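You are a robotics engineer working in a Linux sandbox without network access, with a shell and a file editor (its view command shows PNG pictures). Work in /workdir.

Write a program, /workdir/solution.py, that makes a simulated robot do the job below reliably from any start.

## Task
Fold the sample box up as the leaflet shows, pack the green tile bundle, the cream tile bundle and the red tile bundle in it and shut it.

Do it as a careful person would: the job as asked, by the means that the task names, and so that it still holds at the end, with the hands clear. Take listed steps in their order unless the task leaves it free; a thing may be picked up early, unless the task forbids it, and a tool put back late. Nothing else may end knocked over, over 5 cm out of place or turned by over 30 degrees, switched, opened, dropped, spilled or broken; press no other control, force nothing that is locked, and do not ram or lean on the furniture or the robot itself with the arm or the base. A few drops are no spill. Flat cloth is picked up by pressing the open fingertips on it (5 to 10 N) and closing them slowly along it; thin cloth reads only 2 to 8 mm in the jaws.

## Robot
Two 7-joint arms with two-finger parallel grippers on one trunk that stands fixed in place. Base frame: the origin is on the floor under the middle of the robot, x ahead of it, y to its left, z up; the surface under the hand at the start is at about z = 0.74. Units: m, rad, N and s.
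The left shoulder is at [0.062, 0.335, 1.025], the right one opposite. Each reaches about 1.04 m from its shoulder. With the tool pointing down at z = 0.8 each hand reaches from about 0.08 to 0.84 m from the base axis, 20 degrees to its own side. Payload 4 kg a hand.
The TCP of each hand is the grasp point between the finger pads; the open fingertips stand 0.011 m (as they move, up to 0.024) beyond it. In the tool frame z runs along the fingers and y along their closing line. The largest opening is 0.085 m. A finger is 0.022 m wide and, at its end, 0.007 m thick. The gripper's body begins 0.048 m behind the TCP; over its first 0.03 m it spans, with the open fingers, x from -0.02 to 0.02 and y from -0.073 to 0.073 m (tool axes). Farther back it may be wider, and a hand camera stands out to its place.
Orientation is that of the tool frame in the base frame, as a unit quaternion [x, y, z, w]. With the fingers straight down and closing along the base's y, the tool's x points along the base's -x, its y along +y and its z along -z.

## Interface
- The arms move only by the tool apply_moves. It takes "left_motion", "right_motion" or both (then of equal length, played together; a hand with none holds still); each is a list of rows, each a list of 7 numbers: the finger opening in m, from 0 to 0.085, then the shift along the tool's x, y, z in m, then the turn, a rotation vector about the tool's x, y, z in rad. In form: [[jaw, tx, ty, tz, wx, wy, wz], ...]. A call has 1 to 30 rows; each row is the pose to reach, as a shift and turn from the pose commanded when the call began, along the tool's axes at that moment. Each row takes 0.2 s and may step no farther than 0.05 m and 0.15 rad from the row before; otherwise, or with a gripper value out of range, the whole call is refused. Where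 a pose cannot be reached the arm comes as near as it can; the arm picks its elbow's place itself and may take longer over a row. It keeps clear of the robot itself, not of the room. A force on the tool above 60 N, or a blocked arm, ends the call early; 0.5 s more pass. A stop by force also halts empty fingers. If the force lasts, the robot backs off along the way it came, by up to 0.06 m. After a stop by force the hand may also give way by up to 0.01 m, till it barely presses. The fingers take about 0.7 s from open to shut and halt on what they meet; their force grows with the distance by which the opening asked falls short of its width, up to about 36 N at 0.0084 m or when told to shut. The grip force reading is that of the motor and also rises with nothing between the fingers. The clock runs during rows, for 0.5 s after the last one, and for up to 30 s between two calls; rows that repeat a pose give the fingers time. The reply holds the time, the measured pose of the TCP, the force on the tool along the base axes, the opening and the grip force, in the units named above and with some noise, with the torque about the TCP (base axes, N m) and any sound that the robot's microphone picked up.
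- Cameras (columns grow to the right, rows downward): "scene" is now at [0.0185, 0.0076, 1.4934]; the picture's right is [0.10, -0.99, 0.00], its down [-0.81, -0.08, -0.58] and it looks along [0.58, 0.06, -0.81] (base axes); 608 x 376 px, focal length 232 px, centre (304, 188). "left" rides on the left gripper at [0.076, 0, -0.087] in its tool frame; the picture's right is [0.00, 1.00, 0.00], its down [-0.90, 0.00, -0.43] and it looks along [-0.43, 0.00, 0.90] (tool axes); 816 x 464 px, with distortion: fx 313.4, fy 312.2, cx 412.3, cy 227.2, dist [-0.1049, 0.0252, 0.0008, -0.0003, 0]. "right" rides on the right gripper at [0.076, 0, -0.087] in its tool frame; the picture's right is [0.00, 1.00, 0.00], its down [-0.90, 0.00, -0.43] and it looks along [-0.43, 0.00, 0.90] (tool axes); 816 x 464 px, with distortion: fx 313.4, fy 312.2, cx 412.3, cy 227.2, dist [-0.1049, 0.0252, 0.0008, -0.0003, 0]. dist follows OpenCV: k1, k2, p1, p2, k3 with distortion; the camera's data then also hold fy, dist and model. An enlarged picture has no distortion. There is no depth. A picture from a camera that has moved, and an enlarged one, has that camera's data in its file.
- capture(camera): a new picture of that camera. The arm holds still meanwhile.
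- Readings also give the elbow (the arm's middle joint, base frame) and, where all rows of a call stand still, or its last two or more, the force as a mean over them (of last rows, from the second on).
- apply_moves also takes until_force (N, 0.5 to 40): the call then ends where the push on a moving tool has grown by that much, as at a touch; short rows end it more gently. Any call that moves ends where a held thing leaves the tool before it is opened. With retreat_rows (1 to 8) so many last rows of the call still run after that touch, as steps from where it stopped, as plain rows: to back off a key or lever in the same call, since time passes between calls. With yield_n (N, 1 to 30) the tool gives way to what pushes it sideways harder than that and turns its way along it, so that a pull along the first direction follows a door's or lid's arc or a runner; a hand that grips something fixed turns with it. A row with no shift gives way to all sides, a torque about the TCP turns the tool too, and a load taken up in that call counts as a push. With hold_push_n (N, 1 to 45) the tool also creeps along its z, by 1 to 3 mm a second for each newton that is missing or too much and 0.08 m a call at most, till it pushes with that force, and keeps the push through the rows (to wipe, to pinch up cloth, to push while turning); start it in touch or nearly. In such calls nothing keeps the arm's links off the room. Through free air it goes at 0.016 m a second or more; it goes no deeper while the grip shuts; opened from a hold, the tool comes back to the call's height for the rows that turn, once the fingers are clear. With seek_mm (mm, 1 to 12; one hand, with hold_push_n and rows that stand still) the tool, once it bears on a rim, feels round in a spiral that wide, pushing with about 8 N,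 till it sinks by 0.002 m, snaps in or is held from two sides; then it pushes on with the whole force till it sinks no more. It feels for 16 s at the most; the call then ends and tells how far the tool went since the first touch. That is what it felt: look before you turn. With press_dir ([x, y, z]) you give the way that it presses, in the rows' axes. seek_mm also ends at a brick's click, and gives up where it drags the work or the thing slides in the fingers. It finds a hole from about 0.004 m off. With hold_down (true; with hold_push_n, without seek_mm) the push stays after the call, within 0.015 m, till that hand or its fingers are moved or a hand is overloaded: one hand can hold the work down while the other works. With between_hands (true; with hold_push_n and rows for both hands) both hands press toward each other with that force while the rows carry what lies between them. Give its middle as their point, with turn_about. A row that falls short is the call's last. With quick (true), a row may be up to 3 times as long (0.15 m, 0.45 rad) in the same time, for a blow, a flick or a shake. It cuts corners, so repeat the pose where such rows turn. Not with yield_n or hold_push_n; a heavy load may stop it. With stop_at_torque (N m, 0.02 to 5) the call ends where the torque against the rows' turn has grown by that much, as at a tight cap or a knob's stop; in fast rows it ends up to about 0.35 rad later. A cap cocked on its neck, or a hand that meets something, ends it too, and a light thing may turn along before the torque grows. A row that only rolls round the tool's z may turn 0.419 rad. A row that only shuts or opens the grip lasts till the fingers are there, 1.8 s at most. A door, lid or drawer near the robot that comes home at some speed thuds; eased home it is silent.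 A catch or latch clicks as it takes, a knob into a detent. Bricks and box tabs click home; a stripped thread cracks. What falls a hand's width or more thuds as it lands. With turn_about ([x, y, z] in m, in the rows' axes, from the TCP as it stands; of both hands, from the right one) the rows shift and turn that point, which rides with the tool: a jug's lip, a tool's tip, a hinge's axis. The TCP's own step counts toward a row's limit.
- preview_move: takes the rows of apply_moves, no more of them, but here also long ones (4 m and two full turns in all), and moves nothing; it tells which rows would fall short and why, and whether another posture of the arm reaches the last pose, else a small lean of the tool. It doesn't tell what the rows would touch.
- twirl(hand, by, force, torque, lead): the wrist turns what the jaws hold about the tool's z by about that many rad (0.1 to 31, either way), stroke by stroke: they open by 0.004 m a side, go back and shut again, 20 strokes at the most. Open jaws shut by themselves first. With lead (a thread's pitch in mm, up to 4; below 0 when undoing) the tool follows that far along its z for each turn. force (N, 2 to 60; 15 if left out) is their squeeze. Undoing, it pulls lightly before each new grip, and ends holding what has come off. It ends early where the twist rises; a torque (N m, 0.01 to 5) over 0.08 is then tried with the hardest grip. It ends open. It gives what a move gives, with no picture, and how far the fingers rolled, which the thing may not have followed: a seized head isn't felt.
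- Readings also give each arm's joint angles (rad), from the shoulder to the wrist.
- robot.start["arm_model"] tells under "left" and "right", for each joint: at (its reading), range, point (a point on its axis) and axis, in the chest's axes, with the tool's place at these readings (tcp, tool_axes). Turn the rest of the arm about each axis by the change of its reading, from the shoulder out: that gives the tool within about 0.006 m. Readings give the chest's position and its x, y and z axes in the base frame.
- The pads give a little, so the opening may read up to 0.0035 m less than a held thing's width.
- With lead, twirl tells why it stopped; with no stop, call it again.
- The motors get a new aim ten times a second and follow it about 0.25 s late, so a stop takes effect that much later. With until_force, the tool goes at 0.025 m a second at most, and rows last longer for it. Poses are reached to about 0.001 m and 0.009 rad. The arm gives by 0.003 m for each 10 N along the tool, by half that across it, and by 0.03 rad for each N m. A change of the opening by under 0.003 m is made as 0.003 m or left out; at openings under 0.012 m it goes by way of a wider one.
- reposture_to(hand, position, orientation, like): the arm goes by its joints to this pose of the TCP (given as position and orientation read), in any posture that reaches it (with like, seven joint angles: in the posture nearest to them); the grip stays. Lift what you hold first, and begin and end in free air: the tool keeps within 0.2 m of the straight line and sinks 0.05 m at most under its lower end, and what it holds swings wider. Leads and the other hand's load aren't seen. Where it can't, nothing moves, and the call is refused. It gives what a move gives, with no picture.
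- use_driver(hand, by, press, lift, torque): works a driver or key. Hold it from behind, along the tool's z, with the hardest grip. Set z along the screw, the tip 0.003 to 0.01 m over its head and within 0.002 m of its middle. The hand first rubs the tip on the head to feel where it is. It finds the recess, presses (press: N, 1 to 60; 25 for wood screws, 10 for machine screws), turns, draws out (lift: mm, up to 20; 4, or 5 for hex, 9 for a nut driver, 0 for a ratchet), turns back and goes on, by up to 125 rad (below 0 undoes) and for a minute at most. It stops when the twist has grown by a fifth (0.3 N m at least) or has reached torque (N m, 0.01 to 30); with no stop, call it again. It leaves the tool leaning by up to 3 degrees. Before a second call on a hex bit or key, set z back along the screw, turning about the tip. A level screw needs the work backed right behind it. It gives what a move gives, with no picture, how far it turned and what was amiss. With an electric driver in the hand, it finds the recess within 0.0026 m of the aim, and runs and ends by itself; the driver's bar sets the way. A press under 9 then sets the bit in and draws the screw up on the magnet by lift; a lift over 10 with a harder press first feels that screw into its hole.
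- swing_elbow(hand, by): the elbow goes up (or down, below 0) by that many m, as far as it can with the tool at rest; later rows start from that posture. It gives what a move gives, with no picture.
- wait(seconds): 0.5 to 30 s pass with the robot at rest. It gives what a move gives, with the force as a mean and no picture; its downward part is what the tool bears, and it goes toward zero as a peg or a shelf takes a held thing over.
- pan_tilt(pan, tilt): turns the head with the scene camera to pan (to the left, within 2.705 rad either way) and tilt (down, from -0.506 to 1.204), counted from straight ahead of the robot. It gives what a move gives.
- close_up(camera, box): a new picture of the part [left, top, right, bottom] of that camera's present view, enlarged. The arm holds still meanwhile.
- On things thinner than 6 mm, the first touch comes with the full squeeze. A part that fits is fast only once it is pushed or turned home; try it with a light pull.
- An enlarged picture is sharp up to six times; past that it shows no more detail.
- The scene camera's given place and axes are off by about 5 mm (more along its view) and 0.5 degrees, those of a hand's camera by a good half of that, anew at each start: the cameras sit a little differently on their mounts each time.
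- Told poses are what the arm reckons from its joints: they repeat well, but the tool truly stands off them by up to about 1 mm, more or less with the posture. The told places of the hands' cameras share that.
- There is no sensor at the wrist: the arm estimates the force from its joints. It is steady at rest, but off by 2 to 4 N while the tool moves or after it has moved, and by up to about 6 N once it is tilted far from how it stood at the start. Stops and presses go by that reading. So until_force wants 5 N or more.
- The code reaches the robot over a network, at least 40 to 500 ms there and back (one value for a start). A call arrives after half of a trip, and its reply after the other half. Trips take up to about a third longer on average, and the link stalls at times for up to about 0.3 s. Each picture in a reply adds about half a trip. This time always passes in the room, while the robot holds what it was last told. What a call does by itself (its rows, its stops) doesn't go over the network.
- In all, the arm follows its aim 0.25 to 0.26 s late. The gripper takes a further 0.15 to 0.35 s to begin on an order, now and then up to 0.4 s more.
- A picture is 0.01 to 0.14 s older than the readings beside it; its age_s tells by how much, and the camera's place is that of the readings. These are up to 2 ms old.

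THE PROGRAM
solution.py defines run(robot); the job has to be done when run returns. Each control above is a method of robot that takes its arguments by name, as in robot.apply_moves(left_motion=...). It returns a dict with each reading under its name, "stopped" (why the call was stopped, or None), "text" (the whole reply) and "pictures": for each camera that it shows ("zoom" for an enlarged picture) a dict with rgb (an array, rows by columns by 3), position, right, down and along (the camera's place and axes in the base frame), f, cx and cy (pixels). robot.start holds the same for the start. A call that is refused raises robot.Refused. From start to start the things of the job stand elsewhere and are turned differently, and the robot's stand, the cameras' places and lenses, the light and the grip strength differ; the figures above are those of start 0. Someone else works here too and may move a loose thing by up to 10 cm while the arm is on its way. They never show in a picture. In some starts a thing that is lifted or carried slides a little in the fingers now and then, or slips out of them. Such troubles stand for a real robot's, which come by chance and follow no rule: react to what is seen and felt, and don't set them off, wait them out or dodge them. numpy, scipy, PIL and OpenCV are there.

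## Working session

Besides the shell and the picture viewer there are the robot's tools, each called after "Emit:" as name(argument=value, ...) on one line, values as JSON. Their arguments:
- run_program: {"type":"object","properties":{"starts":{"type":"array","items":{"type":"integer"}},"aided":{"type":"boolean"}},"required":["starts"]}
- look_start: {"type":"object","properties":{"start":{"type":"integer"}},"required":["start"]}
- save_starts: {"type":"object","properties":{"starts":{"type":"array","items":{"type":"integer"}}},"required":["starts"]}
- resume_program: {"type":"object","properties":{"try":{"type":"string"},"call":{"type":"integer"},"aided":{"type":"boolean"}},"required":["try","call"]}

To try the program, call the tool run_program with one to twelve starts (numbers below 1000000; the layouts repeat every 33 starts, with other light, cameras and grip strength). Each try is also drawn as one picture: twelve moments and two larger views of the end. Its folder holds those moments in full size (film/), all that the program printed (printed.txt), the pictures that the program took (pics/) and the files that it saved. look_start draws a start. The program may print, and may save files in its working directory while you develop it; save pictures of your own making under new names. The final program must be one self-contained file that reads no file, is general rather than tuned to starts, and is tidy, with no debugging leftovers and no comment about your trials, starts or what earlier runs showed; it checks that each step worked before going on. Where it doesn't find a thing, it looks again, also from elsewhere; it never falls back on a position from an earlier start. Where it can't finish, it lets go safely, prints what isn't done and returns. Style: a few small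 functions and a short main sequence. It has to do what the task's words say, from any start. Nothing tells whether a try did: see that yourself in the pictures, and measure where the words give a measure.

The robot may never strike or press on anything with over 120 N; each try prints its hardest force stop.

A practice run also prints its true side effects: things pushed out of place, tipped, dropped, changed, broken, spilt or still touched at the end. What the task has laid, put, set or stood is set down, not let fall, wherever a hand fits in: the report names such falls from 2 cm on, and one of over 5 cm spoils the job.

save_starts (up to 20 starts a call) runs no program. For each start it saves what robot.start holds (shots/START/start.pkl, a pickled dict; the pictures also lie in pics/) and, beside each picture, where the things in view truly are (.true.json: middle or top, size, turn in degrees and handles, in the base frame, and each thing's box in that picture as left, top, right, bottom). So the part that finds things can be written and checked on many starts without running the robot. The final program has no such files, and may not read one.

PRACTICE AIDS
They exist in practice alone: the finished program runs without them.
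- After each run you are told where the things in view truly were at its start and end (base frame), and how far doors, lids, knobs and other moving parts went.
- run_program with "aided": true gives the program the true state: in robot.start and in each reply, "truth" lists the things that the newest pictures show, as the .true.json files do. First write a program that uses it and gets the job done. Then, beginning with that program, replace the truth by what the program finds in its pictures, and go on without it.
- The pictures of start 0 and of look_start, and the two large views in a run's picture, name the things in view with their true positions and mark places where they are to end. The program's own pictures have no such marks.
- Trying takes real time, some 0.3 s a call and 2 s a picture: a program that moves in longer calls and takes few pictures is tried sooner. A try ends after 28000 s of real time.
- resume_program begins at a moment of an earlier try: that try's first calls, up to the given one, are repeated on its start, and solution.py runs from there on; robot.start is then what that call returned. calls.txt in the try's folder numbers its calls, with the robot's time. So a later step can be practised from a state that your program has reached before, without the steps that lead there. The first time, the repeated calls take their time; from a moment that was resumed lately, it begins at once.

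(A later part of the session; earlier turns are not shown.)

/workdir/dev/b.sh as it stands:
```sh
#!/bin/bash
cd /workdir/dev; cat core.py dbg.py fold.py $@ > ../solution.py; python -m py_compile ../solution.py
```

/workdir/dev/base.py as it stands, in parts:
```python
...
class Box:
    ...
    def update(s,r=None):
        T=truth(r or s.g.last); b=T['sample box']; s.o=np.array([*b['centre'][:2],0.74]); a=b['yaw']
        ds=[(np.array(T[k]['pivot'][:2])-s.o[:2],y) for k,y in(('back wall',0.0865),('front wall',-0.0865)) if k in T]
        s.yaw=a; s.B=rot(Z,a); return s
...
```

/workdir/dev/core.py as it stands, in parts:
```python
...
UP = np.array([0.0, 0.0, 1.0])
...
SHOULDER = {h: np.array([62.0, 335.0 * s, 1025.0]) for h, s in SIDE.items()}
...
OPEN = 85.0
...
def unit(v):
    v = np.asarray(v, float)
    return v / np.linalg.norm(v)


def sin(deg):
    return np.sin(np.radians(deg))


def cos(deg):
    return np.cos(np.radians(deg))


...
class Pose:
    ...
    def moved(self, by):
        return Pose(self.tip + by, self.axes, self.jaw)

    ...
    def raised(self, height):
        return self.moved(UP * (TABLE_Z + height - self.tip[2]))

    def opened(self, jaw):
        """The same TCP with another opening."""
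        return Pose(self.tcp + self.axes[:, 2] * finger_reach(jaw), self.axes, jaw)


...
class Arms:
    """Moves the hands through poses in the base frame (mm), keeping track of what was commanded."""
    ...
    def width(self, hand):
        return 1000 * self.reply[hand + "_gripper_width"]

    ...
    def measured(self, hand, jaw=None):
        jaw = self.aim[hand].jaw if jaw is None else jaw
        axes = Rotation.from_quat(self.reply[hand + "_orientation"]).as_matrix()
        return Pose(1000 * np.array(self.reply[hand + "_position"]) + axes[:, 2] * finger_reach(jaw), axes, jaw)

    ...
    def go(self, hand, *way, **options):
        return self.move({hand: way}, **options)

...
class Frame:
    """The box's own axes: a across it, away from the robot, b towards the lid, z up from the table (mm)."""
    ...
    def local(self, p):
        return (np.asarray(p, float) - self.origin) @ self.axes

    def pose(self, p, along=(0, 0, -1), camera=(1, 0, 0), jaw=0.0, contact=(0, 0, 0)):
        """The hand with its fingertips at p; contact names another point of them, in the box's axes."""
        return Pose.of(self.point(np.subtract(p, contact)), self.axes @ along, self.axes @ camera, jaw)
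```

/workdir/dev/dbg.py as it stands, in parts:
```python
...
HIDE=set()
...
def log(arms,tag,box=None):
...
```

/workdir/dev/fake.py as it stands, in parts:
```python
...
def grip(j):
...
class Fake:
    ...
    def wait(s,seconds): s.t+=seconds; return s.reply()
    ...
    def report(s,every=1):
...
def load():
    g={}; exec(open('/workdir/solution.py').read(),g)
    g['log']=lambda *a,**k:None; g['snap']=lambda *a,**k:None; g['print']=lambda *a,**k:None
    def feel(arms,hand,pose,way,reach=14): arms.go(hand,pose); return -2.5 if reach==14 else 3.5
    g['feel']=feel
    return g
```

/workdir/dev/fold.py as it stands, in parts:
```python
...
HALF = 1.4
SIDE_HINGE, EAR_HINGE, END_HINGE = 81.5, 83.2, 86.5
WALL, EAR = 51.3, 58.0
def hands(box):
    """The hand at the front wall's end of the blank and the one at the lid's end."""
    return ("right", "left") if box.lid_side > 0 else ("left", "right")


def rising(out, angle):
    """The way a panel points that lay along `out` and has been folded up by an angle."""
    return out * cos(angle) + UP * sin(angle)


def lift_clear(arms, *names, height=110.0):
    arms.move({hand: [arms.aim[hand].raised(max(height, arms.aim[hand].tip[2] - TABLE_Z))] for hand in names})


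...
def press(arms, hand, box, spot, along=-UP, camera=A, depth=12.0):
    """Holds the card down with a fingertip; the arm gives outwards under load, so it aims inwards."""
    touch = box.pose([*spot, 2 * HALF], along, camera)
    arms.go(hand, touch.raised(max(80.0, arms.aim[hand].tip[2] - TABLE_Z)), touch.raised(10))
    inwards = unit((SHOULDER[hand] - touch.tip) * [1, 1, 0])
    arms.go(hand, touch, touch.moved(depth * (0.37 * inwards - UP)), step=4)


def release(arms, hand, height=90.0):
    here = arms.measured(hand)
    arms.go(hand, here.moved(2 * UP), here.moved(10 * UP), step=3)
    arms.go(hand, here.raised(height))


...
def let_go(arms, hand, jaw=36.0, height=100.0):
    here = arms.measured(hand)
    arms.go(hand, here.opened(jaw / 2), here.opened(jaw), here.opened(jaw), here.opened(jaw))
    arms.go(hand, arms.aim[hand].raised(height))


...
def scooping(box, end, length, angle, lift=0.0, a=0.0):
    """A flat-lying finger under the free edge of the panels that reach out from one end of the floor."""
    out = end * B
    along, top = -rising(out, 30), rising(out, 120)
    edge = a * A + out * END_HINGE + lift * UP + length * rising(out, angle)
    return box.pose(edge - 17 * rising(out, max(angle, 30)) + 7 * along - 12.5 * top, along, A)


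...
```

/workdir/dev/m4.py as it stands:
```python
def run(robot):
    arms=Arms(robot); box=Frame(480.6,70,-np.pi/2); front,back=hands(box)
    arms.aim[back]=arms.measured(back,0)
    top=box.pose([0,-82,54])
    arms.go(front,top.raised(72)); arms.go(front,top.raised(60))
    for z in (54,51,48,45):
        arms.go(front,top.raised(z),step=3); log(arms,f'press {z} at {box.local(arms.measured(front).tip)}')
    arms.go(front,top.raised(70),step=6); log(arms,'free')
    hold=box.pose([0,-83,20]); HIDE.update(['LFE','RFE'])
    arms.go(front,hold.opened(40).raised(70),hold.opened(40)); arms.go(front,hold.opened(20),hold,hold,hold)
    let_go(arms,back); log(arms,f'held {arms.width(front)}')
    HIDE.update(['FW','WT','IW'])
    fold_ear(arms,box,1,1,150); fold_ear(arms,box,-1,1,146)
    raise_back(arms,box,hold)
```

View /workdir/runs/030_start7/film.png

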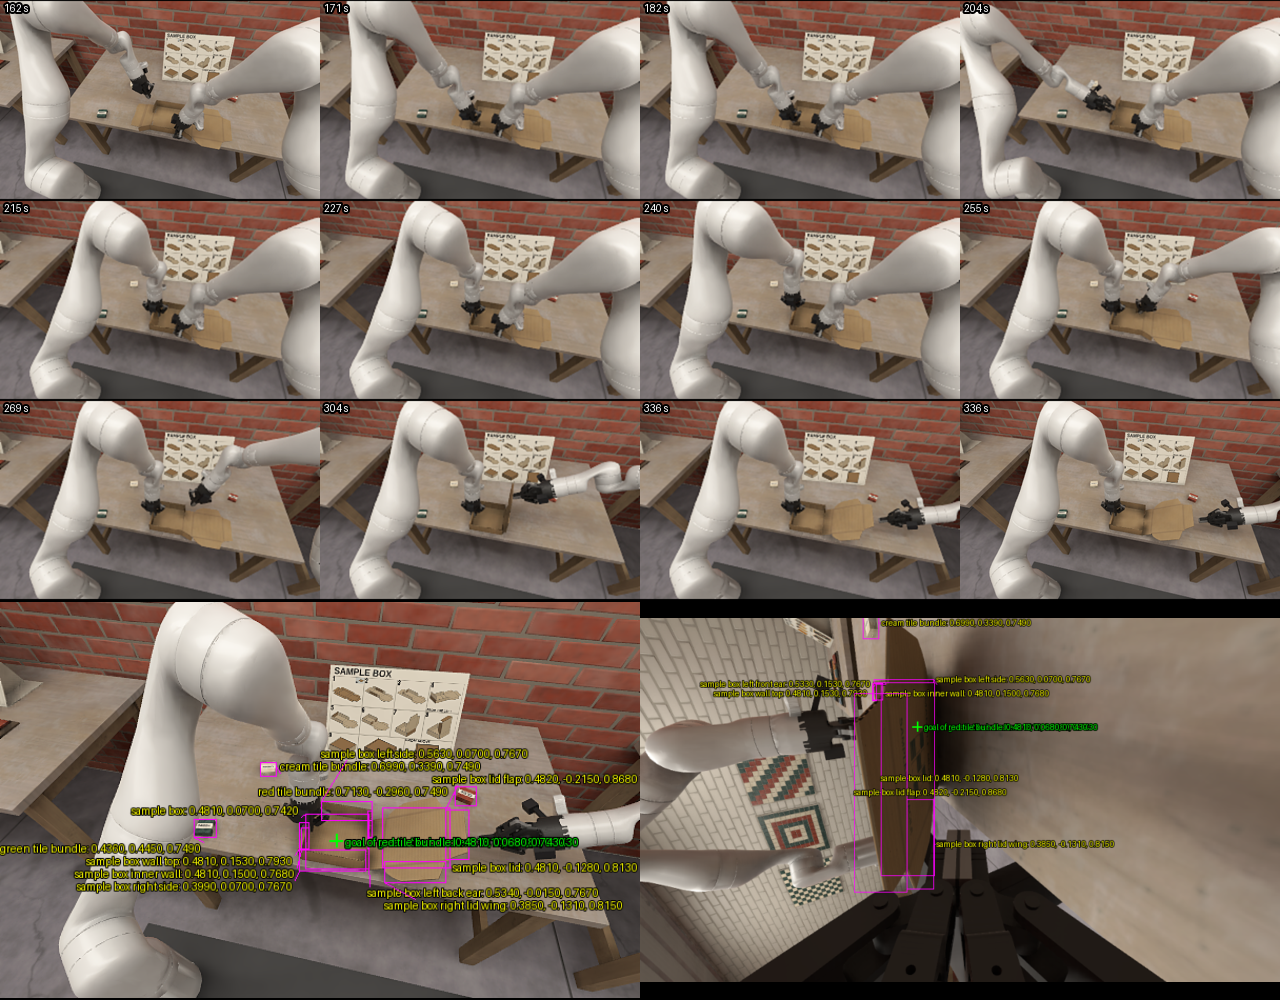

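```bash
cd /workdir; cat dev/fake.py; echo -----; cat dev/chk.py; echo ----; cat dev/layouts.py; echo ---; cat dev/util.py; tail -8 runs/030_start7/calls.txt
```

```text
# ideal stand-in for the robot: checks reach and clearances of planned moves
import numpy as np, inspect, collections
from scipy.spatial.transform import Rotation as Rot
from scipy.spatial import cKDTree
def reach(j): return np.sqrt(57.5**2-(j/2-5.5)**2)-33.2
def boxpts(x,y,z,d=7):
    g=[np.linspace(a,b,max(2,int((b-a)/d)+1)) for a,b in(x,y,z)]
    P=np.stack(np.meshgrid(*g,indexing='ij'),-1); m=np.ones(P.shape[:3],bool); m[1:-1,1:-1,1:-1]=False
    return P[m]
def cyl(r,z0,z1):
    a=np.linspace(0,2*np.pi,24,endpoint=False); return np.array([[r*np.cos(t),r*np.sin(t),z] for t in a for z in np.arange(z0,z1+1,12)])
BODY=np.vstack([boxpts((-19.5,19.5),(-64,64),(-80,-62)),boxpts((-55,0),(-20,20),(-126,-83)),boxpts((62,100),(-22,22),(-121,-81)),boxpts((0,85),(-45,45),(-181,-146)),cyl(38,-94,-50),cyl(45,-350,-94)])
def grip(j):
    t=reach(j); h=j/2; out=[BODY]
    for s in(1,-1):
        parts=[boxpts((-11,11),(h,h+6.5),(t-7,t),4),boxpts((-11,11),(h,h+12.5),(t-37,t-7),5)]
        for k in np.linspace(0,1,4): parts.append(boxpts((-14.5,14.5),(h,h+12.5+19.5*k),(t-37-11*k-.1,t-37-11*k)))
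        for k in np.linspace(0,1,7):
            z=(t-48)+k*(-65-(t-48)); y=(h+32)+k*(64-h-32); parts.append(boxpts((-19.5,19.5),(max(0,y-30),y),(z-.1,z)))
        out.append(np.vstack(parts)*[1,s,1])
    return np.vstack(out)
SH={'left':np.array([62,335,1025.]),'right':np.array([62,-335,1025.])}
class Fake:
    class Refused(Exception): pass
    def __init__(s):
        R=Rot.from_quat([0,1,0,0]).as_matrix()
        s.p={'left':np.array([521,348,1010.]),'right':np.array([527,-133,976.])}; s.R={'left':R,'right':R}; s.j={'left':85,'right':85}
        s.t=0; s.rec=[]; s.start=s.reply(); s.calls=0
    def reply(s):
        r={'time_s':s.t,'stopped':None,'text':'','pictures':{}}
        for h in s.p:
            r.update({h+'_position':s.p[h]/1000,h+'_orientation':Rot.from_matrix(s.R[h]).as_quat(),h+'_gripper_width':s.j[h]/1000,h+'_force':[0,0,0],h+'_joint angles':[0]*6+[-2.8 if h=='left' else 2.45]})
        return r
    def wait(s,seconds): s.t+=seconds; return s.reply()
    def apply_moves(s,left_motion=None,right_motion=None,**kw):
        tag=[f.function for f in inspect.stack(0) if f.function not in('apply_moves','send','move','go','through','lift_clear','<module>','release','press')][0]
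        M={h:m for h,m in(('left',left_motion),('right',right_motion)) if m}; base={h:(s.p[h],s.R[h]) for h in M}; s.calls+=1
        for i in range(len(next(iter(M.values())))):
            for h,m in M.items():
                r=np.array(m[i]); p=base[h][0]+base[h][1]@r[1:4]*1000; R=base[h][1]@Rot.from_rotvec(r[4:]).as_matrix()
                assert np.linalg.norm(p-s.p[h])<=50 and Rot.from_matrix(s.R[h].T@R).magnitude()<=0.15 and 0<=r[0]<=0.085,(tag,r)
                s.p[h],s.R[h],s.j[h]=p,R,r[0]*1000
            s.t+=0.2; s.rec.append((tag,{h:(s.p[h],s.R[h],s.j[h]) for h in s.p},list(M)))
        s.t+=0.8; return s.reply()
    def report(s,every=1):
        out=collections.OrderedDict(); last=None; n=0
        for tag,st,moving in s.rec[::every]:
            if tag!=last: n+=1; last=tag
            o=out.setdefault((n,tag),dict(lo=999,hi=0,mast=999,j6=0,gap=999,low=999,j7=0))
            P={h:p+grip(j)@R.T for h,(p,R,j) in st.items()}
            for h in moving:
                p,R,j=st[h]; w=p-310*R[:,2]; v=w-SH[h]; d=np.linalg.norm(v); u=v/d
                o['lo']=min(o['lo'],d); o['hi']=max(o['hi'],d); o['mast']=min(o['mast'],np.hypot(*w[:2]))
                k=(421**2-314**2+d*d)/(2*d); up=np.array([0,0,1])-u*u[2]; e=SH[h]+u*k+up/np.linalg.norm(up)*np.sqrt(max(0,421**2-k*k))
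                f=(w-e)/np.linalg.norm(w-e); o['j6']=max(o['j6'],np.degrees(np.arccos(f@R[:,2])))
                x0=f-R[:,2]*(f@R[:,2]); o['j7']=max(o['j7'],np.degrees(np.arccos(np.clip(x0@R[:,0]/np.linalg.norm(x0),-1,1))))
                o['low']=min(o['low'],(P[h][(P[h]-p)@R[:,2]<reach(j)-36][:,2]).min()-740)
            o['gap']=min(o['gap'],cKDTree(P['left']).query(P['right'],distance_upper_bound=300)[0].min())
        for (n,tag),o in out.items():
            bad=o['lo']<255 or o['hi']>725 or o['mast']<165 or o['j6']>112 or o['gap']<12 or o['low']<8 or o['j7']>165
            print('  !' if bad else '   ',f'{tag:16}',' '.join(f'{k}={v:.0f}' for k,v in o.items()))
def load():
    g={}; exec(open('/workdir/solution.py').read(),g)
    g['log']=lambda *a,**k:None; g['snap']=lambda *a,**k:None; g['print']=lambda *a,**k:None
    def feel(arms,hand,pose,way,reach=14): arms.go(hand,pose); return -2.5 if reach==14 else 3.5
    g['feel']=feel
    return g
-----
import sys; sys.path.insert(0,'/workdir/dev')
from fake import *
g=load()
for edge in(328,438):
    r=Fake(); arms=g['Arms'](r); goal=g['Frame'](edge+90,70,-np.pi/2)
    g['slide_blank'](arms,goal,goal,(1,1))
    box=g['fold_sides'](arms,goal); grip_=g['hold_side'](arms,box)
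    g['fold_ear'](arms,box,-1,-1,0); g['fold_ear'](arms,box,1,-1,14); g['fold_front'](arms,box,grip_)
    print(edge,r.t,r.calls); r.report(2)
----
import json,glob,numpy as np,cv2
EDGE=[336,421,428,433,384,421,430,388,423,428,426,430,427,436,374,330,376,334,428,350]
half=[(78,-193),(80,-141),(122,-141),(131,-121),(132.8,-83),(132.8,83),(131,121),(122,141),(78.5,141),(89.5,146.5),(109.5,166.5),(122,191.5),(122,280),(77,295),(73,300.6),(61,344)]
OUT=np.array(half+[(-a,b) for a,b in half[::-1]],float)
def things(s):
    T={}
    for f in glob.glob(f'/workdir/shots/{s}/pics/*.true.json'):
        for t in json.load(open(f))['things']: T[t['name']]=t
    return T
def pose(s):
    b=things(s)['sample box']; return np.array(b['centre'][:2])*1000,np.radians(b['yaw'])
def outline(c,h):
    R=np.array([[np.cos(h),-np.sin(h)],[np.sin(h),np.cos(h)]]); return c+OUT@R.T
if __name__=='__main__':
  ims=[]
  for s in range(20):
    im=np.full((190,320,3),255,np.uint8); px=lambda P:np.round(np.stack([160-np.asarray(P)[...,1]/4,190-(np.asarray(P)[...,0]-250)/4],-1)).astype(np.int32)
    c,h=pose(s); cv2.fillPoly(im,[px(outline(c,h))],(140,190,220))
    ls=1 if np.cos(h)>0 else -1
    cv2.polylines(im,[px(outline(np.array([EDGE[s]+90,-70*ls]),0 if ls>0 else np.pi))],True,(0,0,0))
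    cv2.line(im,tuple(px([EDGE[s],640])),tuple(px([EDGE[s],-640])),(120,120,120))
    for n,t in things(s).items():
        col={'g':(0,160,0),'c':(0,200,220),'r':(0,0,220)}.get(n[0]) if 'tile' in n else ((200,0,0) if 'leaf' in n else None)
        if col is None or 'centre' not in t or 'goal' in n: continue
        a=np.radians(t['yaw']); R=np.array([[np.cos(a),-np.sin(a)],[np.sin(a),np.cos(a)]])
        cv2.fillPoly(im,[px(np.array(t['centre'][:2])*1000+(np.array([[1,1],[1,-1],[-1,-1],[-1,1]])*np.array(t['size'][:2])*500)@R.T)],col)
    cv2.putText(im,str(s),(3,15),0,0.5,(0,0,0)); cv2.rectangle(im,(0,0),(319,189),(0,0,0)); ims.append(im)
  cv2.imwrite('/tmp/a.png',np.vstack([np.hstack(ims[i:i+4]) for i in range(0,20,4)]))
---
import numpy as np, cv2, json, glob
from PIL import Image
def load(path):
    path=path.replace('.png','').replace('.json','')
    d=json.load(open(path+'.json')); d['rgb']=np.array(Image.open(path+'.png').convert('RGB')); return d
def project(pic,P):
    A=np.array([pic['right'],pic['down'],pic['along']]); q=(np.asarray(P,float)-pic['position'])@A.T
    x=q[...,0]/q[...,2]; y=q[...,1]/q[...,2]
    if pic.get('dist') is not None:
        k1,k2,p1,p2,k3=pic['dist']; r=x*x+y*y; s=1+k1*r+k2*r*r+k3*r**3
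        x,y=x*s+2*p1*x*y+p2*(r+2*x*x),y*s+p1*(r+2*y*y)+2*p2*x*y
    return np.stack([pic['f']*x+pic['cx'],pic.get('fy',pic['f'])*y+pic['cy']],-1)
def rect(pic,o,u,v,ur,vr,res,grid=0.01):
    us=np.arange(ur[0],ur[1],res); vs=np.arange(vr[0],vr[1],res)
    P=np.asarray(o)+us[None,:,None]*np.asarray(u)+vs[:,None,None]*np.asarray(v)
    m=project(pic,P).astype(np.float32)
    im=cv2.remap(pic['rgb'],m[...,0]-.5,m[...,1]-.5,cv2.INTER_CUBIC)
    if grid:
        ov=im.copy()
        for a in np.arange(np.ceil(ur[0]/grid),ur[1]/grid):
            x=int(round((a*grid-ur[0])/res)); cv2.line(ov,(x,0),(x,im.shape[0]),(0,0,255) if a%5 else (255,0,0),1)
            if a%2==0: cv2.putText(im,str(int(round(a*grid*1000))),(x+1,12),0,0.4,(255,255,255),1);cv2.putText(ov,str(int(round(a*grid*1000))),(x+1,12),0,0.4,(255,255,255),1)
        for a in np.arange(np.ceil(vr[0]/grid),vr[1]/grid):
            y=int(round((a*grid-vr[0])/res)); cv2.line(ov,(0,y),(im.shape[1],y),(0,0,255) if a%5 else (255,0,0),1)
            if a%2==0: cv2.putText(im,str(int(round(a*grid*1000))),(1,y-1),0,0.4,(255,255,255),1);cv2.putText(ov,str(int(round(a*grid*1000))),(1,y-1),0,0.4,(255,255,255),1)
        im=cv2.addWeighted(im,0.75,ov,0.25,0)
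    return im
107 293.9 s apply_moves
108 295.7 s apply_moves
109 298.7 s apply_moves
110 304.2 s apply_moves
111 305.2 s apply_moves
112 316.0 s wait
113 320.2 s apply_moves
114 336.0 s wait
```

```bash
cd /workdir; cat > dev/lid.py <<'EOF'


LID, WING_HINGE, WING, FLAP = 162.8, 77.0, 45.0, 43.4


def wing_grip(box, side, lid, angle):
    """The hand that pinches a wing from the flap's end, with the back wall and the lid at one slope."""
    along, inside = rising(B, lid), rising(B, lid + 90)
    out = side * A * cos(angle) + inside * sin(angle)
    tip = END_HINGE * B + HALF * UP + (WALL + 127) * along + side * WING_HINGE * A + 30 * out
    return box.pose(tip, -along, CAM(side) * out)


def CAM(side): return side


def flap_grip(box, lid, angle):
    out = rising(B, lid + angle)
    return box.pose(END_HINGE * B + HALF * UP + (WALL + LID) * rising(B, lid) + 18 * out, -out, A)


def pinch(arms, hand, grip, back=60.0):
    arms.go(hand, grip.opened(OPEN).back(back), grip.opened(OPEN), step=30)
    arms.go(hand, *[grip.opened(jaw) for jaw in (60, 40, 20, 0, 0, 0, 0)])
    log(arms, f"pinched {arms.width(hand):.1f}")


def crease_wing(arms, box, side, lid=33):
    back = hands(box)[1]
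    pinch(arms, back, wing_grip(box, side, lid, 0), 100)
    arms.go(back, *[wing_grip(box, side, lid, angle) for angle in np.linspace(0, 90, 13)])
    log(arms, 'twisted')
    arms.wait(3)
    arms.go(back, *[wing_grip(box, side, lid, angle) for angle in np.linspace(85, 55, 5)])
    free = arms.aim[back].opened(30)
    arms.go(back, free, free, free, free, free.back(100))
    log(arms, 'wing')


def crease_flap(arms, box, lid=33):
    back = hands(box)[1]
    pinch(arms, back, flap_grip(box, lid, 0))
    arms.go(back, *[flap_grip(box, slope, angle) for slope, angle in np.linspace((lid, 0), (0, 100), 15)])
    log(arms, 'twisted')
    arms.wait(3)
    arms.go(back, *[flap_grip(box, 0, angle) for angle in np.linspace(95, 60, 5)])
    free = arms.aim[back].opened(24)
    arms.go(back, free, free, free, free, free.back(70))
    log(arms, 'flap')


def bearing(box, out, edge, angle, along):
    """A fingertip on the outer face of a panel, near its free edge."""
    normal = -rising(out, angle + 90)
    flank = unit(out - along * np.dot(out, along))
    tip = edge - 14 * rising(out, max(angle, 90)) 
    return box.pose(tip + 11 * flank, along, A)


def overfold_wing(arms, box, side, over=160):
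    back = hands(box)[1]
    out = side * A
    along = unit(-0.5 * B - UP)

    def pushing(angle):
        return bearing(box, out, out * WING_HINGE + 235 * B + HALF * UP + (WING - 2) * rising(out, angle), angle, along)

    ready = pushing(40).moved(box.axes @ (12 * out))
    arms.go(back, ready.raised(100), ready)
    arms.go(back, *map(pushing, np.linspace(44, over, 28)))
    log(arms, 'over')
    arms.wait(12)
    arms.go(back, *map(pushing, np.arange(over - 10, 69, -10)), pushing(70).moved(box.axes @ (6 * out)))
    lift_clear(arms, back)
    log(arms, 'wing')


def overfold_flap(arms, box, over=168):
    back = hands(box)[1]

    def pushing(angle):
        along = -rising(B, np.interp(angle, [60, 150], [40, 65]))
        normal = -rising(B, angle + 90)
        thick = np.cross(along, A)
        corner = 6.5 * abs(normal @ thick)
        return box.pose((END_HINGE + WALL + LID) * B + HALF * UP + 32 * rising(B, angle) + (HALF + corner) * normal, along, A)

    ready = pushing(45).moved(box.axes @ (15 * B))
    arms.go(back, ready.raised(100), ready)
    arms.go(back, *map(pushing, np.linspace(48, over, 28)))
    log(arms, 'over')
    arms.wait(12)
    arms.go(back, *map(pushing, np.arange(over - 10, 79, -10)), pushing(80).moved(box.axes @ (10 * B)))
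    lift_clear(arms, back)
    log(arms, 'flap')
EOF
cat > dev/chk.py <<'EOF'
import sys; sys.path.insert(0,'/workdir/dev')
from fake import *
g=load(); globals().update({k:v for k,v in g.items() if k not in('reach','grip','SH')})
for edge in(328,438):
    r=Fake(); arms=Arms(r); box=Frame(edge+90,70,-np.pi/2); front,back=hands(box)
    arms.go(front,box.pose([0,-83,20])); arms.go(back,scooping(box,1,300,25)); r.rec.clear()
    crease_wing(arms,box,1); crease_wing(arms,box,-1); crease_flap(arms,box)
    let_go(arms,front); press(arms,front,box,(0,150),along=unit(0.25*B-UP))
    overfold_wing(arms,box,1); overfold_wing(arms,box,-1); overfold_flap(arms,box)
    print(edge,r.t,r.calls); r.report(2)
EOF
dev/b.sh lid.py m4.py; python dev/chk.py
```

```text
Traceback (most recent call last):
  File "/workdir/dev/chk.py", line 6, in <module>
    arms.go(front,box.pose([0,-83,20])); arms.go(back,scooping(box,1,300,25)); r.rec.clear()
    ~~~~~~~^^^^^^^^^^^^^^^^^^^^^^^^^^^^
  File "<string>", line 165, in go
  File "<string>", line 154, in move
  File "<string>", line 127, in send
  File "/workdir/dev/fake.py", line 36, in apply_moves
    tag=[f.function for f in inspect.stack(0) if f.function not in('apply_moves','send','move','go','through','lift_clear','<module>','release','press')][0]
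        ~~~~~~~~~~~~~~~~~~~~~~~~~~~~~~~~~~~~~~~~~~~~~~~~~~~~~~~~~~~~~~~~~~~~~~~~~~~~~~~~~~~~~~~~~~~~~~~~~~~~~~~~~~~~~~~~~~~~~~~~~~~~~~~~~~~~~~~~~~~~~~~~~^^^
IndexError: list index out of range
```

```bash
cd /workdir; sed -i "s/'release','press')\]\[0\]/'release','press','pinch')]+['main']; tag=tag[0]/" dev/fake.py; python dev/chk.py
```

```text
    crease_wing      lo=272 hi=505 mast=540 j6=78 gap=238 low=69 j7=150
    crease_flap      lo=349 hi=416 mast=451 j6=74 gap=226 low=37 j7=69
    let_go           lo=406 hi=414 mast=445 j6=36 gap=999 low=57 j7=27
    main             lo=438 hi=497 mast=416 j6=43 gap=136 low=27 j7=32
  ! overfold_wing    lo=235 hi=495 mast=424 j6=49 gap=40 low=41 j7=91
    overfold_flap    lo=296 hi=406 mast=501 j6=60 gap=66 low=26 j7=77
    crease_wing      lo=376 hi=607 mast=610 j6=84 gap=238 low=69 j7=135
    crease_flap      lo=444 hi=513 mast=555 j6=79 gap=226 low=37 j7=55
    let_go           lo=505 hi=512 mast=550 j6=47 gap=999 low=57 j7=21
    main             lo=531 hi=581 mast=526 j6=53 gap=136 low=27 j7=27
    overfold_wing    lo=341 hi=604 mast=505 j6=60 gap=39 low=41 j7=56
    overfold_flap    lo=400 hi=505 mast=581 j6=67 gap=66 low=26 j7=61
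```

```bash
cd /workdir; cat >> dev/lid.py <<'EOF'


def wing_handle(box, side, lid):
    along, inside = rising(B, lid), rising(B, lid + 90)
    tip = END_HINGE * B + HALF * UP + (WALL + 85) * along + side * WING_HINGE * A + 20 * inside
    return box.pose(tip, -rising(B, lid + 50), -B)


def raise_lid(arms, box):
    back = hands(box)[1]
    grip = wing_handle(box, 1, 0)
    arms.go(back, grip.opened(36).back(70), grip.opened(36))
    arms.go(back, *[grip.opened(jaw) for jaw in (24, 12, 0, 0, 0)])
    log(arms, f"pinched {arms.width(back):.1f}")
    arms.go(back, *[wing_handle(box, 1, lid) for lid in np.linspace(4, 76, 19)])
    log(arms, "up")
    arms.wait(5)
    arms.go(back, *[wing_handle(box, 1, lid) for lid in np.linspace(72, 40, 9)])
    free = arms.aim[back].opened(24)
    arms.go(back, free, free, free, free, free.moved(90 * UP))
    log(arms, "free")


def lid_push(box, wall, lid, s, away=0.0):
    slope = wall + lid
    along = -rising(B, np.interp(slope, [90, 180], [30, 70]))
    normal = rising(B, slope - 90)
    corner = 6.5 * abs(normal @ np.cross(along, A))
    return box.pose(END_HINGE * B + HALF * UP + WALL * rising(B, wall) + s * rising(B, slope) + (HALF + corner + away) * normal, along, A)
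EOF
cat > dev/m5.py <<'EOF'
def run(robot):
    arms=Arms(robot); box=Frame(480.6,70,-np.pi/2); front,back=hands(box); HIDE.update(['LFE','RFE','FW','WT','IW','LS','RS'])
    arms.aim[front]=arms.measured(front,0); arms.aim[back]=arms.measured(back,0)
    crease_wing(arms,box,1); crease_wing(arms,box,-1); crease_flap(arms,box)
    let_go(arms,front); press(arms,front,box,(0,150),along=unit(0.25*B-UP))
    log(arms,'anchored')
    overfold_wing(arms,box,1); overfold_wing(arms,box,-1); overfold_flap(arms,box)
    release(arms,front,110)
    hold=box.pose([0,-83,20])
    arms.go(front,hold.opened(40).raised(110),hold.opened(40)); arms.go(front,hold.opened(20),hold,hold,hold)
    log(arms,'held')
    raise_lid(arms,box)
EOF
dev/b.sh lid.py m5.py
```

```text
(no output)
```

Emit:
resume_program(try="030_start7", call=114, aided=true)

```text
start 7: the program crashed; ended at 495 s after 44 calls; force stops 0; side effects: sb box front is still touched; sb box inner is still touched; sb box left dust is still touched; picture: runs/031_start7/film.png
truly, at the start (base frame, m): sample box middle [0.57, 0.118, 0.741], turned 177.0 degrees; green tile bundle middle [0.436, 0.445, 0.749], turned -169.0 degrees; sample box inside top [0.57, 0.116, 0.743], turned 177.0 degrees; cream tile bundle middle [0.699, 0.339, 0.749], turned 15.0 degrees; red tile bundle middle [0.713, -0.296, 0.749], turned 161.0 degrees; sample box lid middle [0.558, -0.101, 0.741], turned to 0.0 degrees (shut 90.0, open 0.0); sample box right lid wing middle [0.461, -0.099, 0.741], turned to 0.0 degrees (shut 90.0, open 0.0); sample box lid flap middle [0.552, -0.204, 0.741], turned to 0.0 degrees (shut 90.0, open 0.0); sample box left lid wing middle [0.654, -0.11, 0.741], turned to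 0.0 degrees (shut 90.0, open 0.0); sample box back wall middle [0.564, 0.006, 0.741], turned to -0.0 degrees (shut 90.0, open 0.0); sample box right back ear middle [0.457, 0.012, 0.741], turned to 0.0 degrees (shut 90.0, open 0.0); sample box left back ear middle [0.671, 0.0, 0.741], turned to 0.0 degrees (shut 90.0, open 0.0); sample box inner wall middle [0.579, 0.287, 0.741], turned to -0.0 degrees (shut 90.0, open 0.0); sample box right front ear middle [0.469, 0.236, 0.741], turned to -0.0 degrees (shut 90.0, open 0.0); sample box wall top middle [0.578, 0.259, 0.741], turned to -0.0 degrees (shut 90.0, open 0.0); sample box front wall middle [0.576, 0.23, 0.741], turned to -0.0 degrees (shut 90.0, open 0.0)
truly, at the end (base frame, m): sample box middle [0.481, 0.071, 0.743], turned -180.0 degrees; green tile bundle middle [0.436, 0.445, 0.749], turned -169.0 degrees; sample box inside top [0.481, 0.07, 0.744], turned -180.0 degrees; cream tile bundle middle [0.699, 0.339, 0.749], turned 15.0 degrees; red tile bundle middle [0.713, -0.296, 0.749], turned 161.0 degrees; sample box wall top middle [0.48, 0.155, 0.793], turned to 86.9 degrees (shut 90.0, open 0.0); sample box inner wall middle [0.48, 0.152, 0.768], turned to 93.7 degrees (shut 90.0, open 0.0); sample box front wall middle [0.48, 0.158, 0.767], turned to 90.1 degrees (shut 90.0, open 0.0); sample box left lid wing middle [0.559, -0.031, 0.881], turned to 89.6 degrees (shut 90.0, open 0.0); sample box left front ear middle [0.533, 0.156, 0.767], turned to 89.7 degrees (shut 90.0, open 0.0); sample box lid middle [0.482, -0.05, 0.873], turned to 2.2 degrees (shut 90.0, open 0.0); sample box lid flap middle [0.482, -0.049, 0.953], turned to 98.7 degrees (shut 90.0, open 0.0); sample box left side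 middle [0.563, 0.072, 0.769], turned to 89.5 degrees (shut 90.0, open 0.0); sample box right side middle [0.399, 0.071, 0.769], turned to 89.6 degrees (shut 90.0, open 0.0); sample box left back ear middle [0.535, -0.012, 0.77], turned to 88.4 degrees (shut 90.0, open 0.0); sample box back wall middle [0.482, -0.022, 0.769], turned to 72.6 degrees (shut 90.0, open 0.0)
truly, parts that move: sample box lid turns from 90 (shut) to 0 (open) degrees: 0 at the start, -2.4 to 11.6 on the way, 2.2 at the end; sample box right lid wing turns from 90 (shut) to 0 (open) degrees: 0 at the start, 0 to 161.2 on the way, 96.5 at the end; sample box lid flap turns from 90 (shut) to 0 (open) degrees: 0 at the start, 0 to 164.5 on the way, 98.7 at the end; sample box left lid wing turns from 90 (shut) to 0 (open) degrees: 0 at the start, 0 to 159.9 on the way, 89.6 at the end; sample box back wall turns from 90 (shut) to 0 (open) degrees: -0 at the start, -1.7 to 72.6 on the way, 72.6 at the end; sample box right back ear turns from 90 (shut) to 0 (open) degrees: 0 at the start, -23.1 to 143.3 on the way, 84.3 at the end; sample box left back ear turns from 90 (shut) to 0 (open) degrees: 0 at the start, -12.9 to 145.6 on the way, 88.4 at the end; sample box inner wall turns from 90 (shut) to 0 (open) degrees: -0 at the start, -0 to 100 on the way, 93.7 at the end
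,-89.9) Fl[ 0 -1  0] Fr[2 1 3]
345 twisted: LBE=86 LW=90 @(481,70,-89.9) Fl[-2 -1  4] Fr[2 1 1]
354 wing: LBE=86 LW=50 RBE=85 @(481,70,-89.9) Fl[0 0 2] Fr[2 1 2]
360 pinched 2.9: LBE=86 @(481,70,-89.9) Fl[0 0 3] Fr[2 1 3]
364 twisted: LBE=86 RW=89 @(481,70,-89.9) Fl[-2  0  4] Fr[ 1  1 -1]
372 wing: LBE=86 RBE=85 RW=50 @(481,70,-89.9) Fl[-1  0  4] Fr[1 2 1]
378 pinched 2.9: LW=50 RW=50 @(481,70,-90.1) Fl[-1  0  3] Fr[ 2 -1  2]
382 twisted: LW=50 FL=100 RW=50 @(481,71,-89.9) Fl[-2  1  3] Fr[-1 -3  0]
391 flap: LBE=86 LID=-2 FL=56 RBE=84 @(481,70,-89.9) Fl[ 0 -1  1] Fr[2 1 0]
399 anchored: BW=4 LBE=86 LW=50 FL=56 RBE=84 RW=50 @(481,70,-89.9) tilt 4 Fl[-1  0 17] Fr[1 0 0]
408 over: BW=4 LBE=86 LW=158 FL=56 RBE=84 RW=50 @(481,70,-89.9) tilt 4 Fl[-1 -1 17] Fr[4 1 5]
425 wing: BW=4 LBE=86 LW=96 FL=56 RBE=84 RW=50 @(481,70,-90.1) tilt 4 Fl[-1  0 17] Fr[1 0 1]
434 over: BW=4 LBE=86 LW=96 FL=56 RBE=84 RW=160 @(481,70,-89.9) tilt 4 Fl[-1 -1 17] Fr[-3 -1  4]
450 wing: BW=4 LBE=86 LW=96 FL=56 RBE=84 RW=97 @(481,70,-90.1) tilt 4 Fl[-1 -1 16] Fr[0 0 0]
459 over: BW=4 LBE=86 LW=96 FL=164 RBE=84 RW=97 @(481,70,-90.1) tilt 4 Fl[-1 -1 17] Fr[0 0 4]
475 flap: BW=4 LBE=86 LW=96 FL=99 RBE=84 RW=96 @(481,70,-90.1) tilt 4 Fl[-1 -1 17] Fr[ 3  1 -1]
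485 held: LW=96 FL=99 RW=96 @(481,70,-89.9) Fl[-1 -2  0] Fr[ 3  2 -1]
491 pinched 2.9: BW=4 LW=90 FL=99 @(481,70,-90.0) Fl[ 0 -1  1] Fr[1 1 1]
   ! 495 right hand out of reach, approached as far as the arm can: row 19 (row 19: the arm would meet the other arm; short by 0.008 m and 0.052 rad)
Traceback (most recent call last):
  File "solution.py", line 603, in run
    raise_lid(arms,box)
    ~~~~~~~~~^^^^^^^^^^
  File "solution.py", line 577, in raise_lid
    arms.go(back, *[wing_handle(box, 1, lid) for lid in np.linspace(4, 76, 19)])
    ~~~~~~~^^^^^^^^^^^^^^^^^^^^^^^^^^^^^^^^^^^^^^^^^^^^^^^^^^^^^^^^^^^^^^^^^^^^^
  File "solution.py", line 165, in go
    return self.move({hand: way}, **options)
           ~~~~~~~~~^^^^^^^^^^^^^^^^^^^^^^^^
  File "solution.py", line 154, in move
    stopped = self.send({hand: part[first:last] for hand, part in rows.items()}, **options)
  File "solution.py", line 139, in send
    raise Trouble(f"the {hand} hand can't reach its place")
<run_path>.Trouble: the right hand can't reach its place
```

```bash
cd /workdir; tail -2 runs/031_start7/calls.txt; cat > dev/m6.py <<'EOF'
def run(robot):
    arms=Arms(robot); box=Frame(480.6,70,-np.pi/2); front,back=hands(box); HIDE.update(['LFE','RFE','FW','WT','IW','LS','RS'])
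    arms.aim[front]=box.pose([0,-83,20]); arms.aim[back]=arms.measured(back,0)
    arms.go(back, *[wing_handle(box, 1, lid) for lid in np.linspace(70, 40, 9)])
    free = arms.aim[back].opened(24)
    arms.go(back, free, free, free, free, free.moved(90 * UP)); log(arms,'free')
    ready=scooping(box,1,260,15)
    arms.go(back,ready.raised(260),ready); log(arms,'ready')
    arms.go(back,*[scooping(box,1,216,a) for a in range(15,76,4)]); log(arms,'75')
    arms.go(back,*[lid_push(box,w,0,s) for w,s in np.linspace((78,140),(90,100),5)]); log(arms,'90')
    arms.go(back,*[lid_push(box,90,a,100) for a in range(3,22,3)]); log(arms,'21')
    here=arms.measured(front).opened(30)
    arms.go(front,here,here,here,here,here.moved(42*UP),box.pose([0,-150,70],unit(0.5*B-UP)),box.pose([0,-110,35],unit(0.8*B-UP)),box.pose([0,-94,35],unit(0.8*B-UP))); log(arms,'stop')
    for part in ((24,27,30,33),(36,39,42),(45,48,51),(55,60,65,70),(73,76,79),(82,85,88,90),(92,94,96)):
        arms.go(back,*[lid_push(box,90,a,100) for a in part]); log(arms,f'{part[-1]}')
    arms.wait(15)
    arms.go(back,*[lid_push(box,90,a,100) for a in range(92,49,-3)]); log(arms,'off')
    lift_clear(arms,back,height=200); arms.go(front,arms.aim[front].back(100)); arms.wait(10); log(arms,'end')
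EOF
dev/b.sh lid.py m6.py
```

```text
157 490.8 s apply_moves
158 495.3 s apply_moves
```

Emit:
resume_program(try="031_start7", call=158, aided=true)

```text
start 7: the program ran to its end; ended at 561 s after 19 calls; force stops 0; side effects: none; picture: runs/032_start7/film.png
truly, at the start (base frame, m): sample box middle [0.57, 0.118, 0.741], turned 177.0 degrees; green tile bundle middle [0.436, 0.445, 0.749], turned -169.0 degrees; sample box inside top [0.57, 0.116, 0.743], turned 177.0 degrees; cream tile bundle middle [0.699, 0.339, 0.749], turned 15.0 degrees; red tile bundle middle [0.713, -0.296, 0.749], turned 161.0 degrees; sample box lid middle [0.558, -0.101, 0.741], turned to 0.0 degrees (shut 90.0, open 0.0); sample box right lid wing middle [0.461, -0.099, 0.741], turned to 0.0 degrees (shut 90.0, open 0.0); sample box lid flap middle [0.552, -0.204, 0.741], turned to 0.0 degrees (shut 90.0, open 0.0); sample box left lid wing middle [0.654, -0.11, 0.741], turned to 0.0 degrees (shut 90.0, open 0.0); sample box back wall middle [0.564, 0.006, 0.741], turned to -0.0 degrees (shut 90.0, open 0.0); sample box right back ear middle [0.457, 0.012, 0.741], turned to 0.0 degrees (shut 90.0, open 0.0); sample box left back ear middle [0.671, 0.0, 0.741], turned to 0.0 degrees (shut 90.0, open 0.0); sample box inner wall middle [0.579, 0.287, 0.741], turned to -0.0 degrees (shut 90.0, open 0.0); sample box right front ear middle [0.469, 0.236, 0.741], turned to -0.0 degrees (shut 90.0, open 0.0); sample box wall top middle [0.578, 0.259, 0.741], turned to -0.0 degrees (shut 90.0, open 0.0); sample box front wall middle [0.576, 0.23, 0.741], turned to -0.0 degrees (shut 90.0, open 0.0)
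truly, at the end (base frame, m): sample box middle [0.482, 0.339, 0.751], turned 180.0 degrees; green tile bundle middle [0.436, 0.445, 0.749], turned -169.0 degrees; sample box inside top [0.482, 0.338, 0.752], turned 180.0 degrees; cream tile bundle middle [0.699, 0.339, 0.749], turned 15.0 degrees; red tile bundle middle [0.713, -0.296, 0.749], turned 161.0 degrees; sample box lid flap middle [0.481, 0.096, 0.88], turned to 98.8 degrees (shut 90.0, open 0.0); sample box lid middle [0.481, 0.144, 0.814], turned to 15.2 degrees (shut 90.0, open 0.0); sample box right back ear middle [0.428, 0.251, 0.767], turned to 83.9 degrees (shut 90.0, open 0.0); sample box left back ear middle [0.535, 0.251, 0.767], turned to 85.0 degrees (shut 90.0, open 0.0); sample box back wall middle [0.481, 0.23, 0.752], turned to 30.5 degrees (shut 90.0, open 0.0); sample box right lid wing middle [0.406, 0.154, 0.831], turned to 96.4 degrees (shut 90.0, open 0.0); sample box left lid wing middle [0.558, 0.153, 0.831], turned to 90.3 degrees (shut 90.0, open 0.0); sample box right side middle [0.4, 0.337, 0.777], turned to 89.2 degrees (shut 90.0, open 0.0); sample box left side middle [0.564, 0.336, 0.777], turned to 89.4 degrees (shut 90.0, open 0.0); sample box wall top middle [0.483, 0.417, 0.811], turned to 86.5 degrees (shut 90.0, open 0.0); sample box inner wall middle [0.483, 0.416, 0.786], turned to 92.7 degrees (shut 90.0, open 0.0)
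truly, parts that move: sample box lid turns from 90 (shut) to 0 (open) degrees: 0 at the start, -2.4 to 45.4 on the way, 15.2 at the end; sample box right lid wing turns from 90 (shut) to 0 (open) degrees: 0 at the start, 0 to 161.2 on the way, 96.4 at the end; sample box lid flap turns from 90 (shut) to 0 (open) degrees: 0 at the start, 0 to 164.5 on the way, 98.8 at the end; sample box left lid wing turns from 90 (shut) to 0 (open) degrees: 0 at the start, 0 to 159.9 on the way, 90.3 at the end; sample box back wall turns from 90 (shut) to 0 (open) degrees: -0 at the start, -0 to 90.5 on the way, 30.5 at the end; sample box right back ear turns from 90 (shut) to 0 (open) degrees: 0 at the start, 0 to 86.8 on the way, 83.9 at the end; sample box left back ear turns from 90 (shut) to 0 (open) degrees: 0 at the start, 0 to 88.4 on the way, 85 at the end; sample box inner wall turns from 90 (shut) to 0 (open) degrees: -0 at the start, -0 to 93.9 on the way, 92.7 at the end
500 free: BW=14 LBE=86 LW=90 FL=99 RBE=84 @(481,70,-90.0) Fl[-1  0  0] Fr[-1  0 -1]
505 ready: LBE=86 LW=90 LID=-2 FL=99 RW=96 @(481,70,-89.9) Fl[-1 -1  1] Fr[3 2 2]
509 75: BW=70 LW=90 LID=7 FL=99 RW=96 @(481,70,-89.7) Fl[-2 -1  3] Fr[1 0 1]
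511 90: BW=85 LW=90 LID=8 FL=99 RW=96 @(481,70,-89.7) Fl[0 0 2] Fr[2 2 2]
513 21: BW=90 LW=90 LID=21 FL=99 RW=96 @(482,70,-89.7) tilt 1 Fl[0 1 1] Fr[ 1 -1  1]
516 stop: BW=48 LBE=86 LW=90 LID=7 FL=99 RBE=87 RW=96 @(481,227,-89.2) Fl[-1 -1 -2] Fr[1 0 1]
519 33: BW=50 LBE=87 LW=90 LID=7 FL=99 RBE=87 RW=96 @(481,233,-89.9) Fl[-1 -1 -1] Fr[2 1 0]
520 42: BW=47 LBE=86 LW=90 LID=7 FL=99 RBE=86 RW=96 @(480,258,-89.6) Fl[-1 -1 -1] Fr[1 1 1]
522 51: BW=42 LBE=86 LW=90 LID=7 FL=99 RBE=86 RW=96 @(480,286,-89.7) Fl[-1 -1 -1] Fr[ 2 -2  2]
524 70: BW=27 LBE=86 LW=90 LID=36 FL=99 RBE=84 RW=96 @(481,319,-89.9) tilt 16 Fl[-1  2  0] Fr[ 2 -4  4]
525 79: BW=29 LBE=86 LW=90 LID=45 FL=99 RBE=84 RW=96 @(480,326,-89.9) tilt 29 Fl[-1  4 -1] Fr[ 1 -4  4]
527 90: BW=29 LBE=86 LW=90 LID=37 FL=112 RBE=84 RW=96 @(481,342,-89.6) tilt 29 Fl[-1  9  2] Fr[  1 -12   7]
528 96: BW=30 LBE=86 LW=90 LID=32 FL=114 RBE=84 RW=96 @(482,350,-90.1) tilt 30 Fl[-1  8  2] Fr[  2 -10   6]
548 off: BW=28 LBE=85 LW=90 LID=15 FL=99 RBE=84 RW=96 @(482,337,-90.3) tilt 16 Fl[-1 -1 -2] Fr[1 2 0]
561 end: BW=30 LBE=85 LW=90 LID=15 FL=99 RBE=84 RW=96 @(482,339,-90.3) tilt 6 Fl[-2 -1 -2] Fr[ 1  0 -1]
```

```bash
cd /workdir; sed -n 159,166p runs/032_start7/calls.txt; cat > dev/m6.py <<'EOF'
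def run(robot):
    arms=Arms(robot); box=Frame(480.6,70,-np.pi/2); front,back=hands(box); HIDE.update(['LFE','RFE','FW','WT','IW','LS','RS'])
    arms.aim[front]=box.pose([0,-83,20]); arms.aim[back]=arms.measured(back,0)
    let_go(arms,front,30,75)
    touch=box.pose([0,-87.5,54],-rising(-B,60))
    inwards = unit((SHOULDER[front] - touch.tip) * [1, 1, 0])
    arms.go(front,touch.raised(75),touch.raised(60)); arms.go(front,touch,touch.moved(8*(0.37*inwards-UP)),step=3); log(arms,f'rim {box.local(arms.measured(front).tip)}')
    arms.go(back,*[scooping(box,1,216,a) for a in range(15,76,4)]); log(arms,'75')
    arms.go(back,*[lid_push(box,w,0,s) for w,s in np.linspace((78,140),(90,100),5)]); log(arms,'90')
    for part in ((3,6,9,12,15,18,21),(24,27,30,33),(36,39,42),(45,48,51),(55,60,65,70),(73,76,79),(82,85,88,90),(92,94,96)):
        arms.go(back,*[lid_push(box,90,a,100) for a in part]); log(arms,f'{part[-1]}')
    arms.wait(15)
    arms.go(back,*[lid_push(box,90,a,100) for a in range(92,39,-3)]); log(arms,'off')
    lift_clear(arms,back,height=200); arms.wait(10); log(arms,'end')
EOF
dev/b.sh lid.py m6.py
```

```text
159 497.9 s apply_moves
160 500.5 s apply_moves
161 505.2 s apply_moves
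162 509.2 s apply_moves
163 511.0 s apply_moves
164 513.2 s apply_moves
165 516.4 s apply_moves
166 518.7 s apply_moves
```

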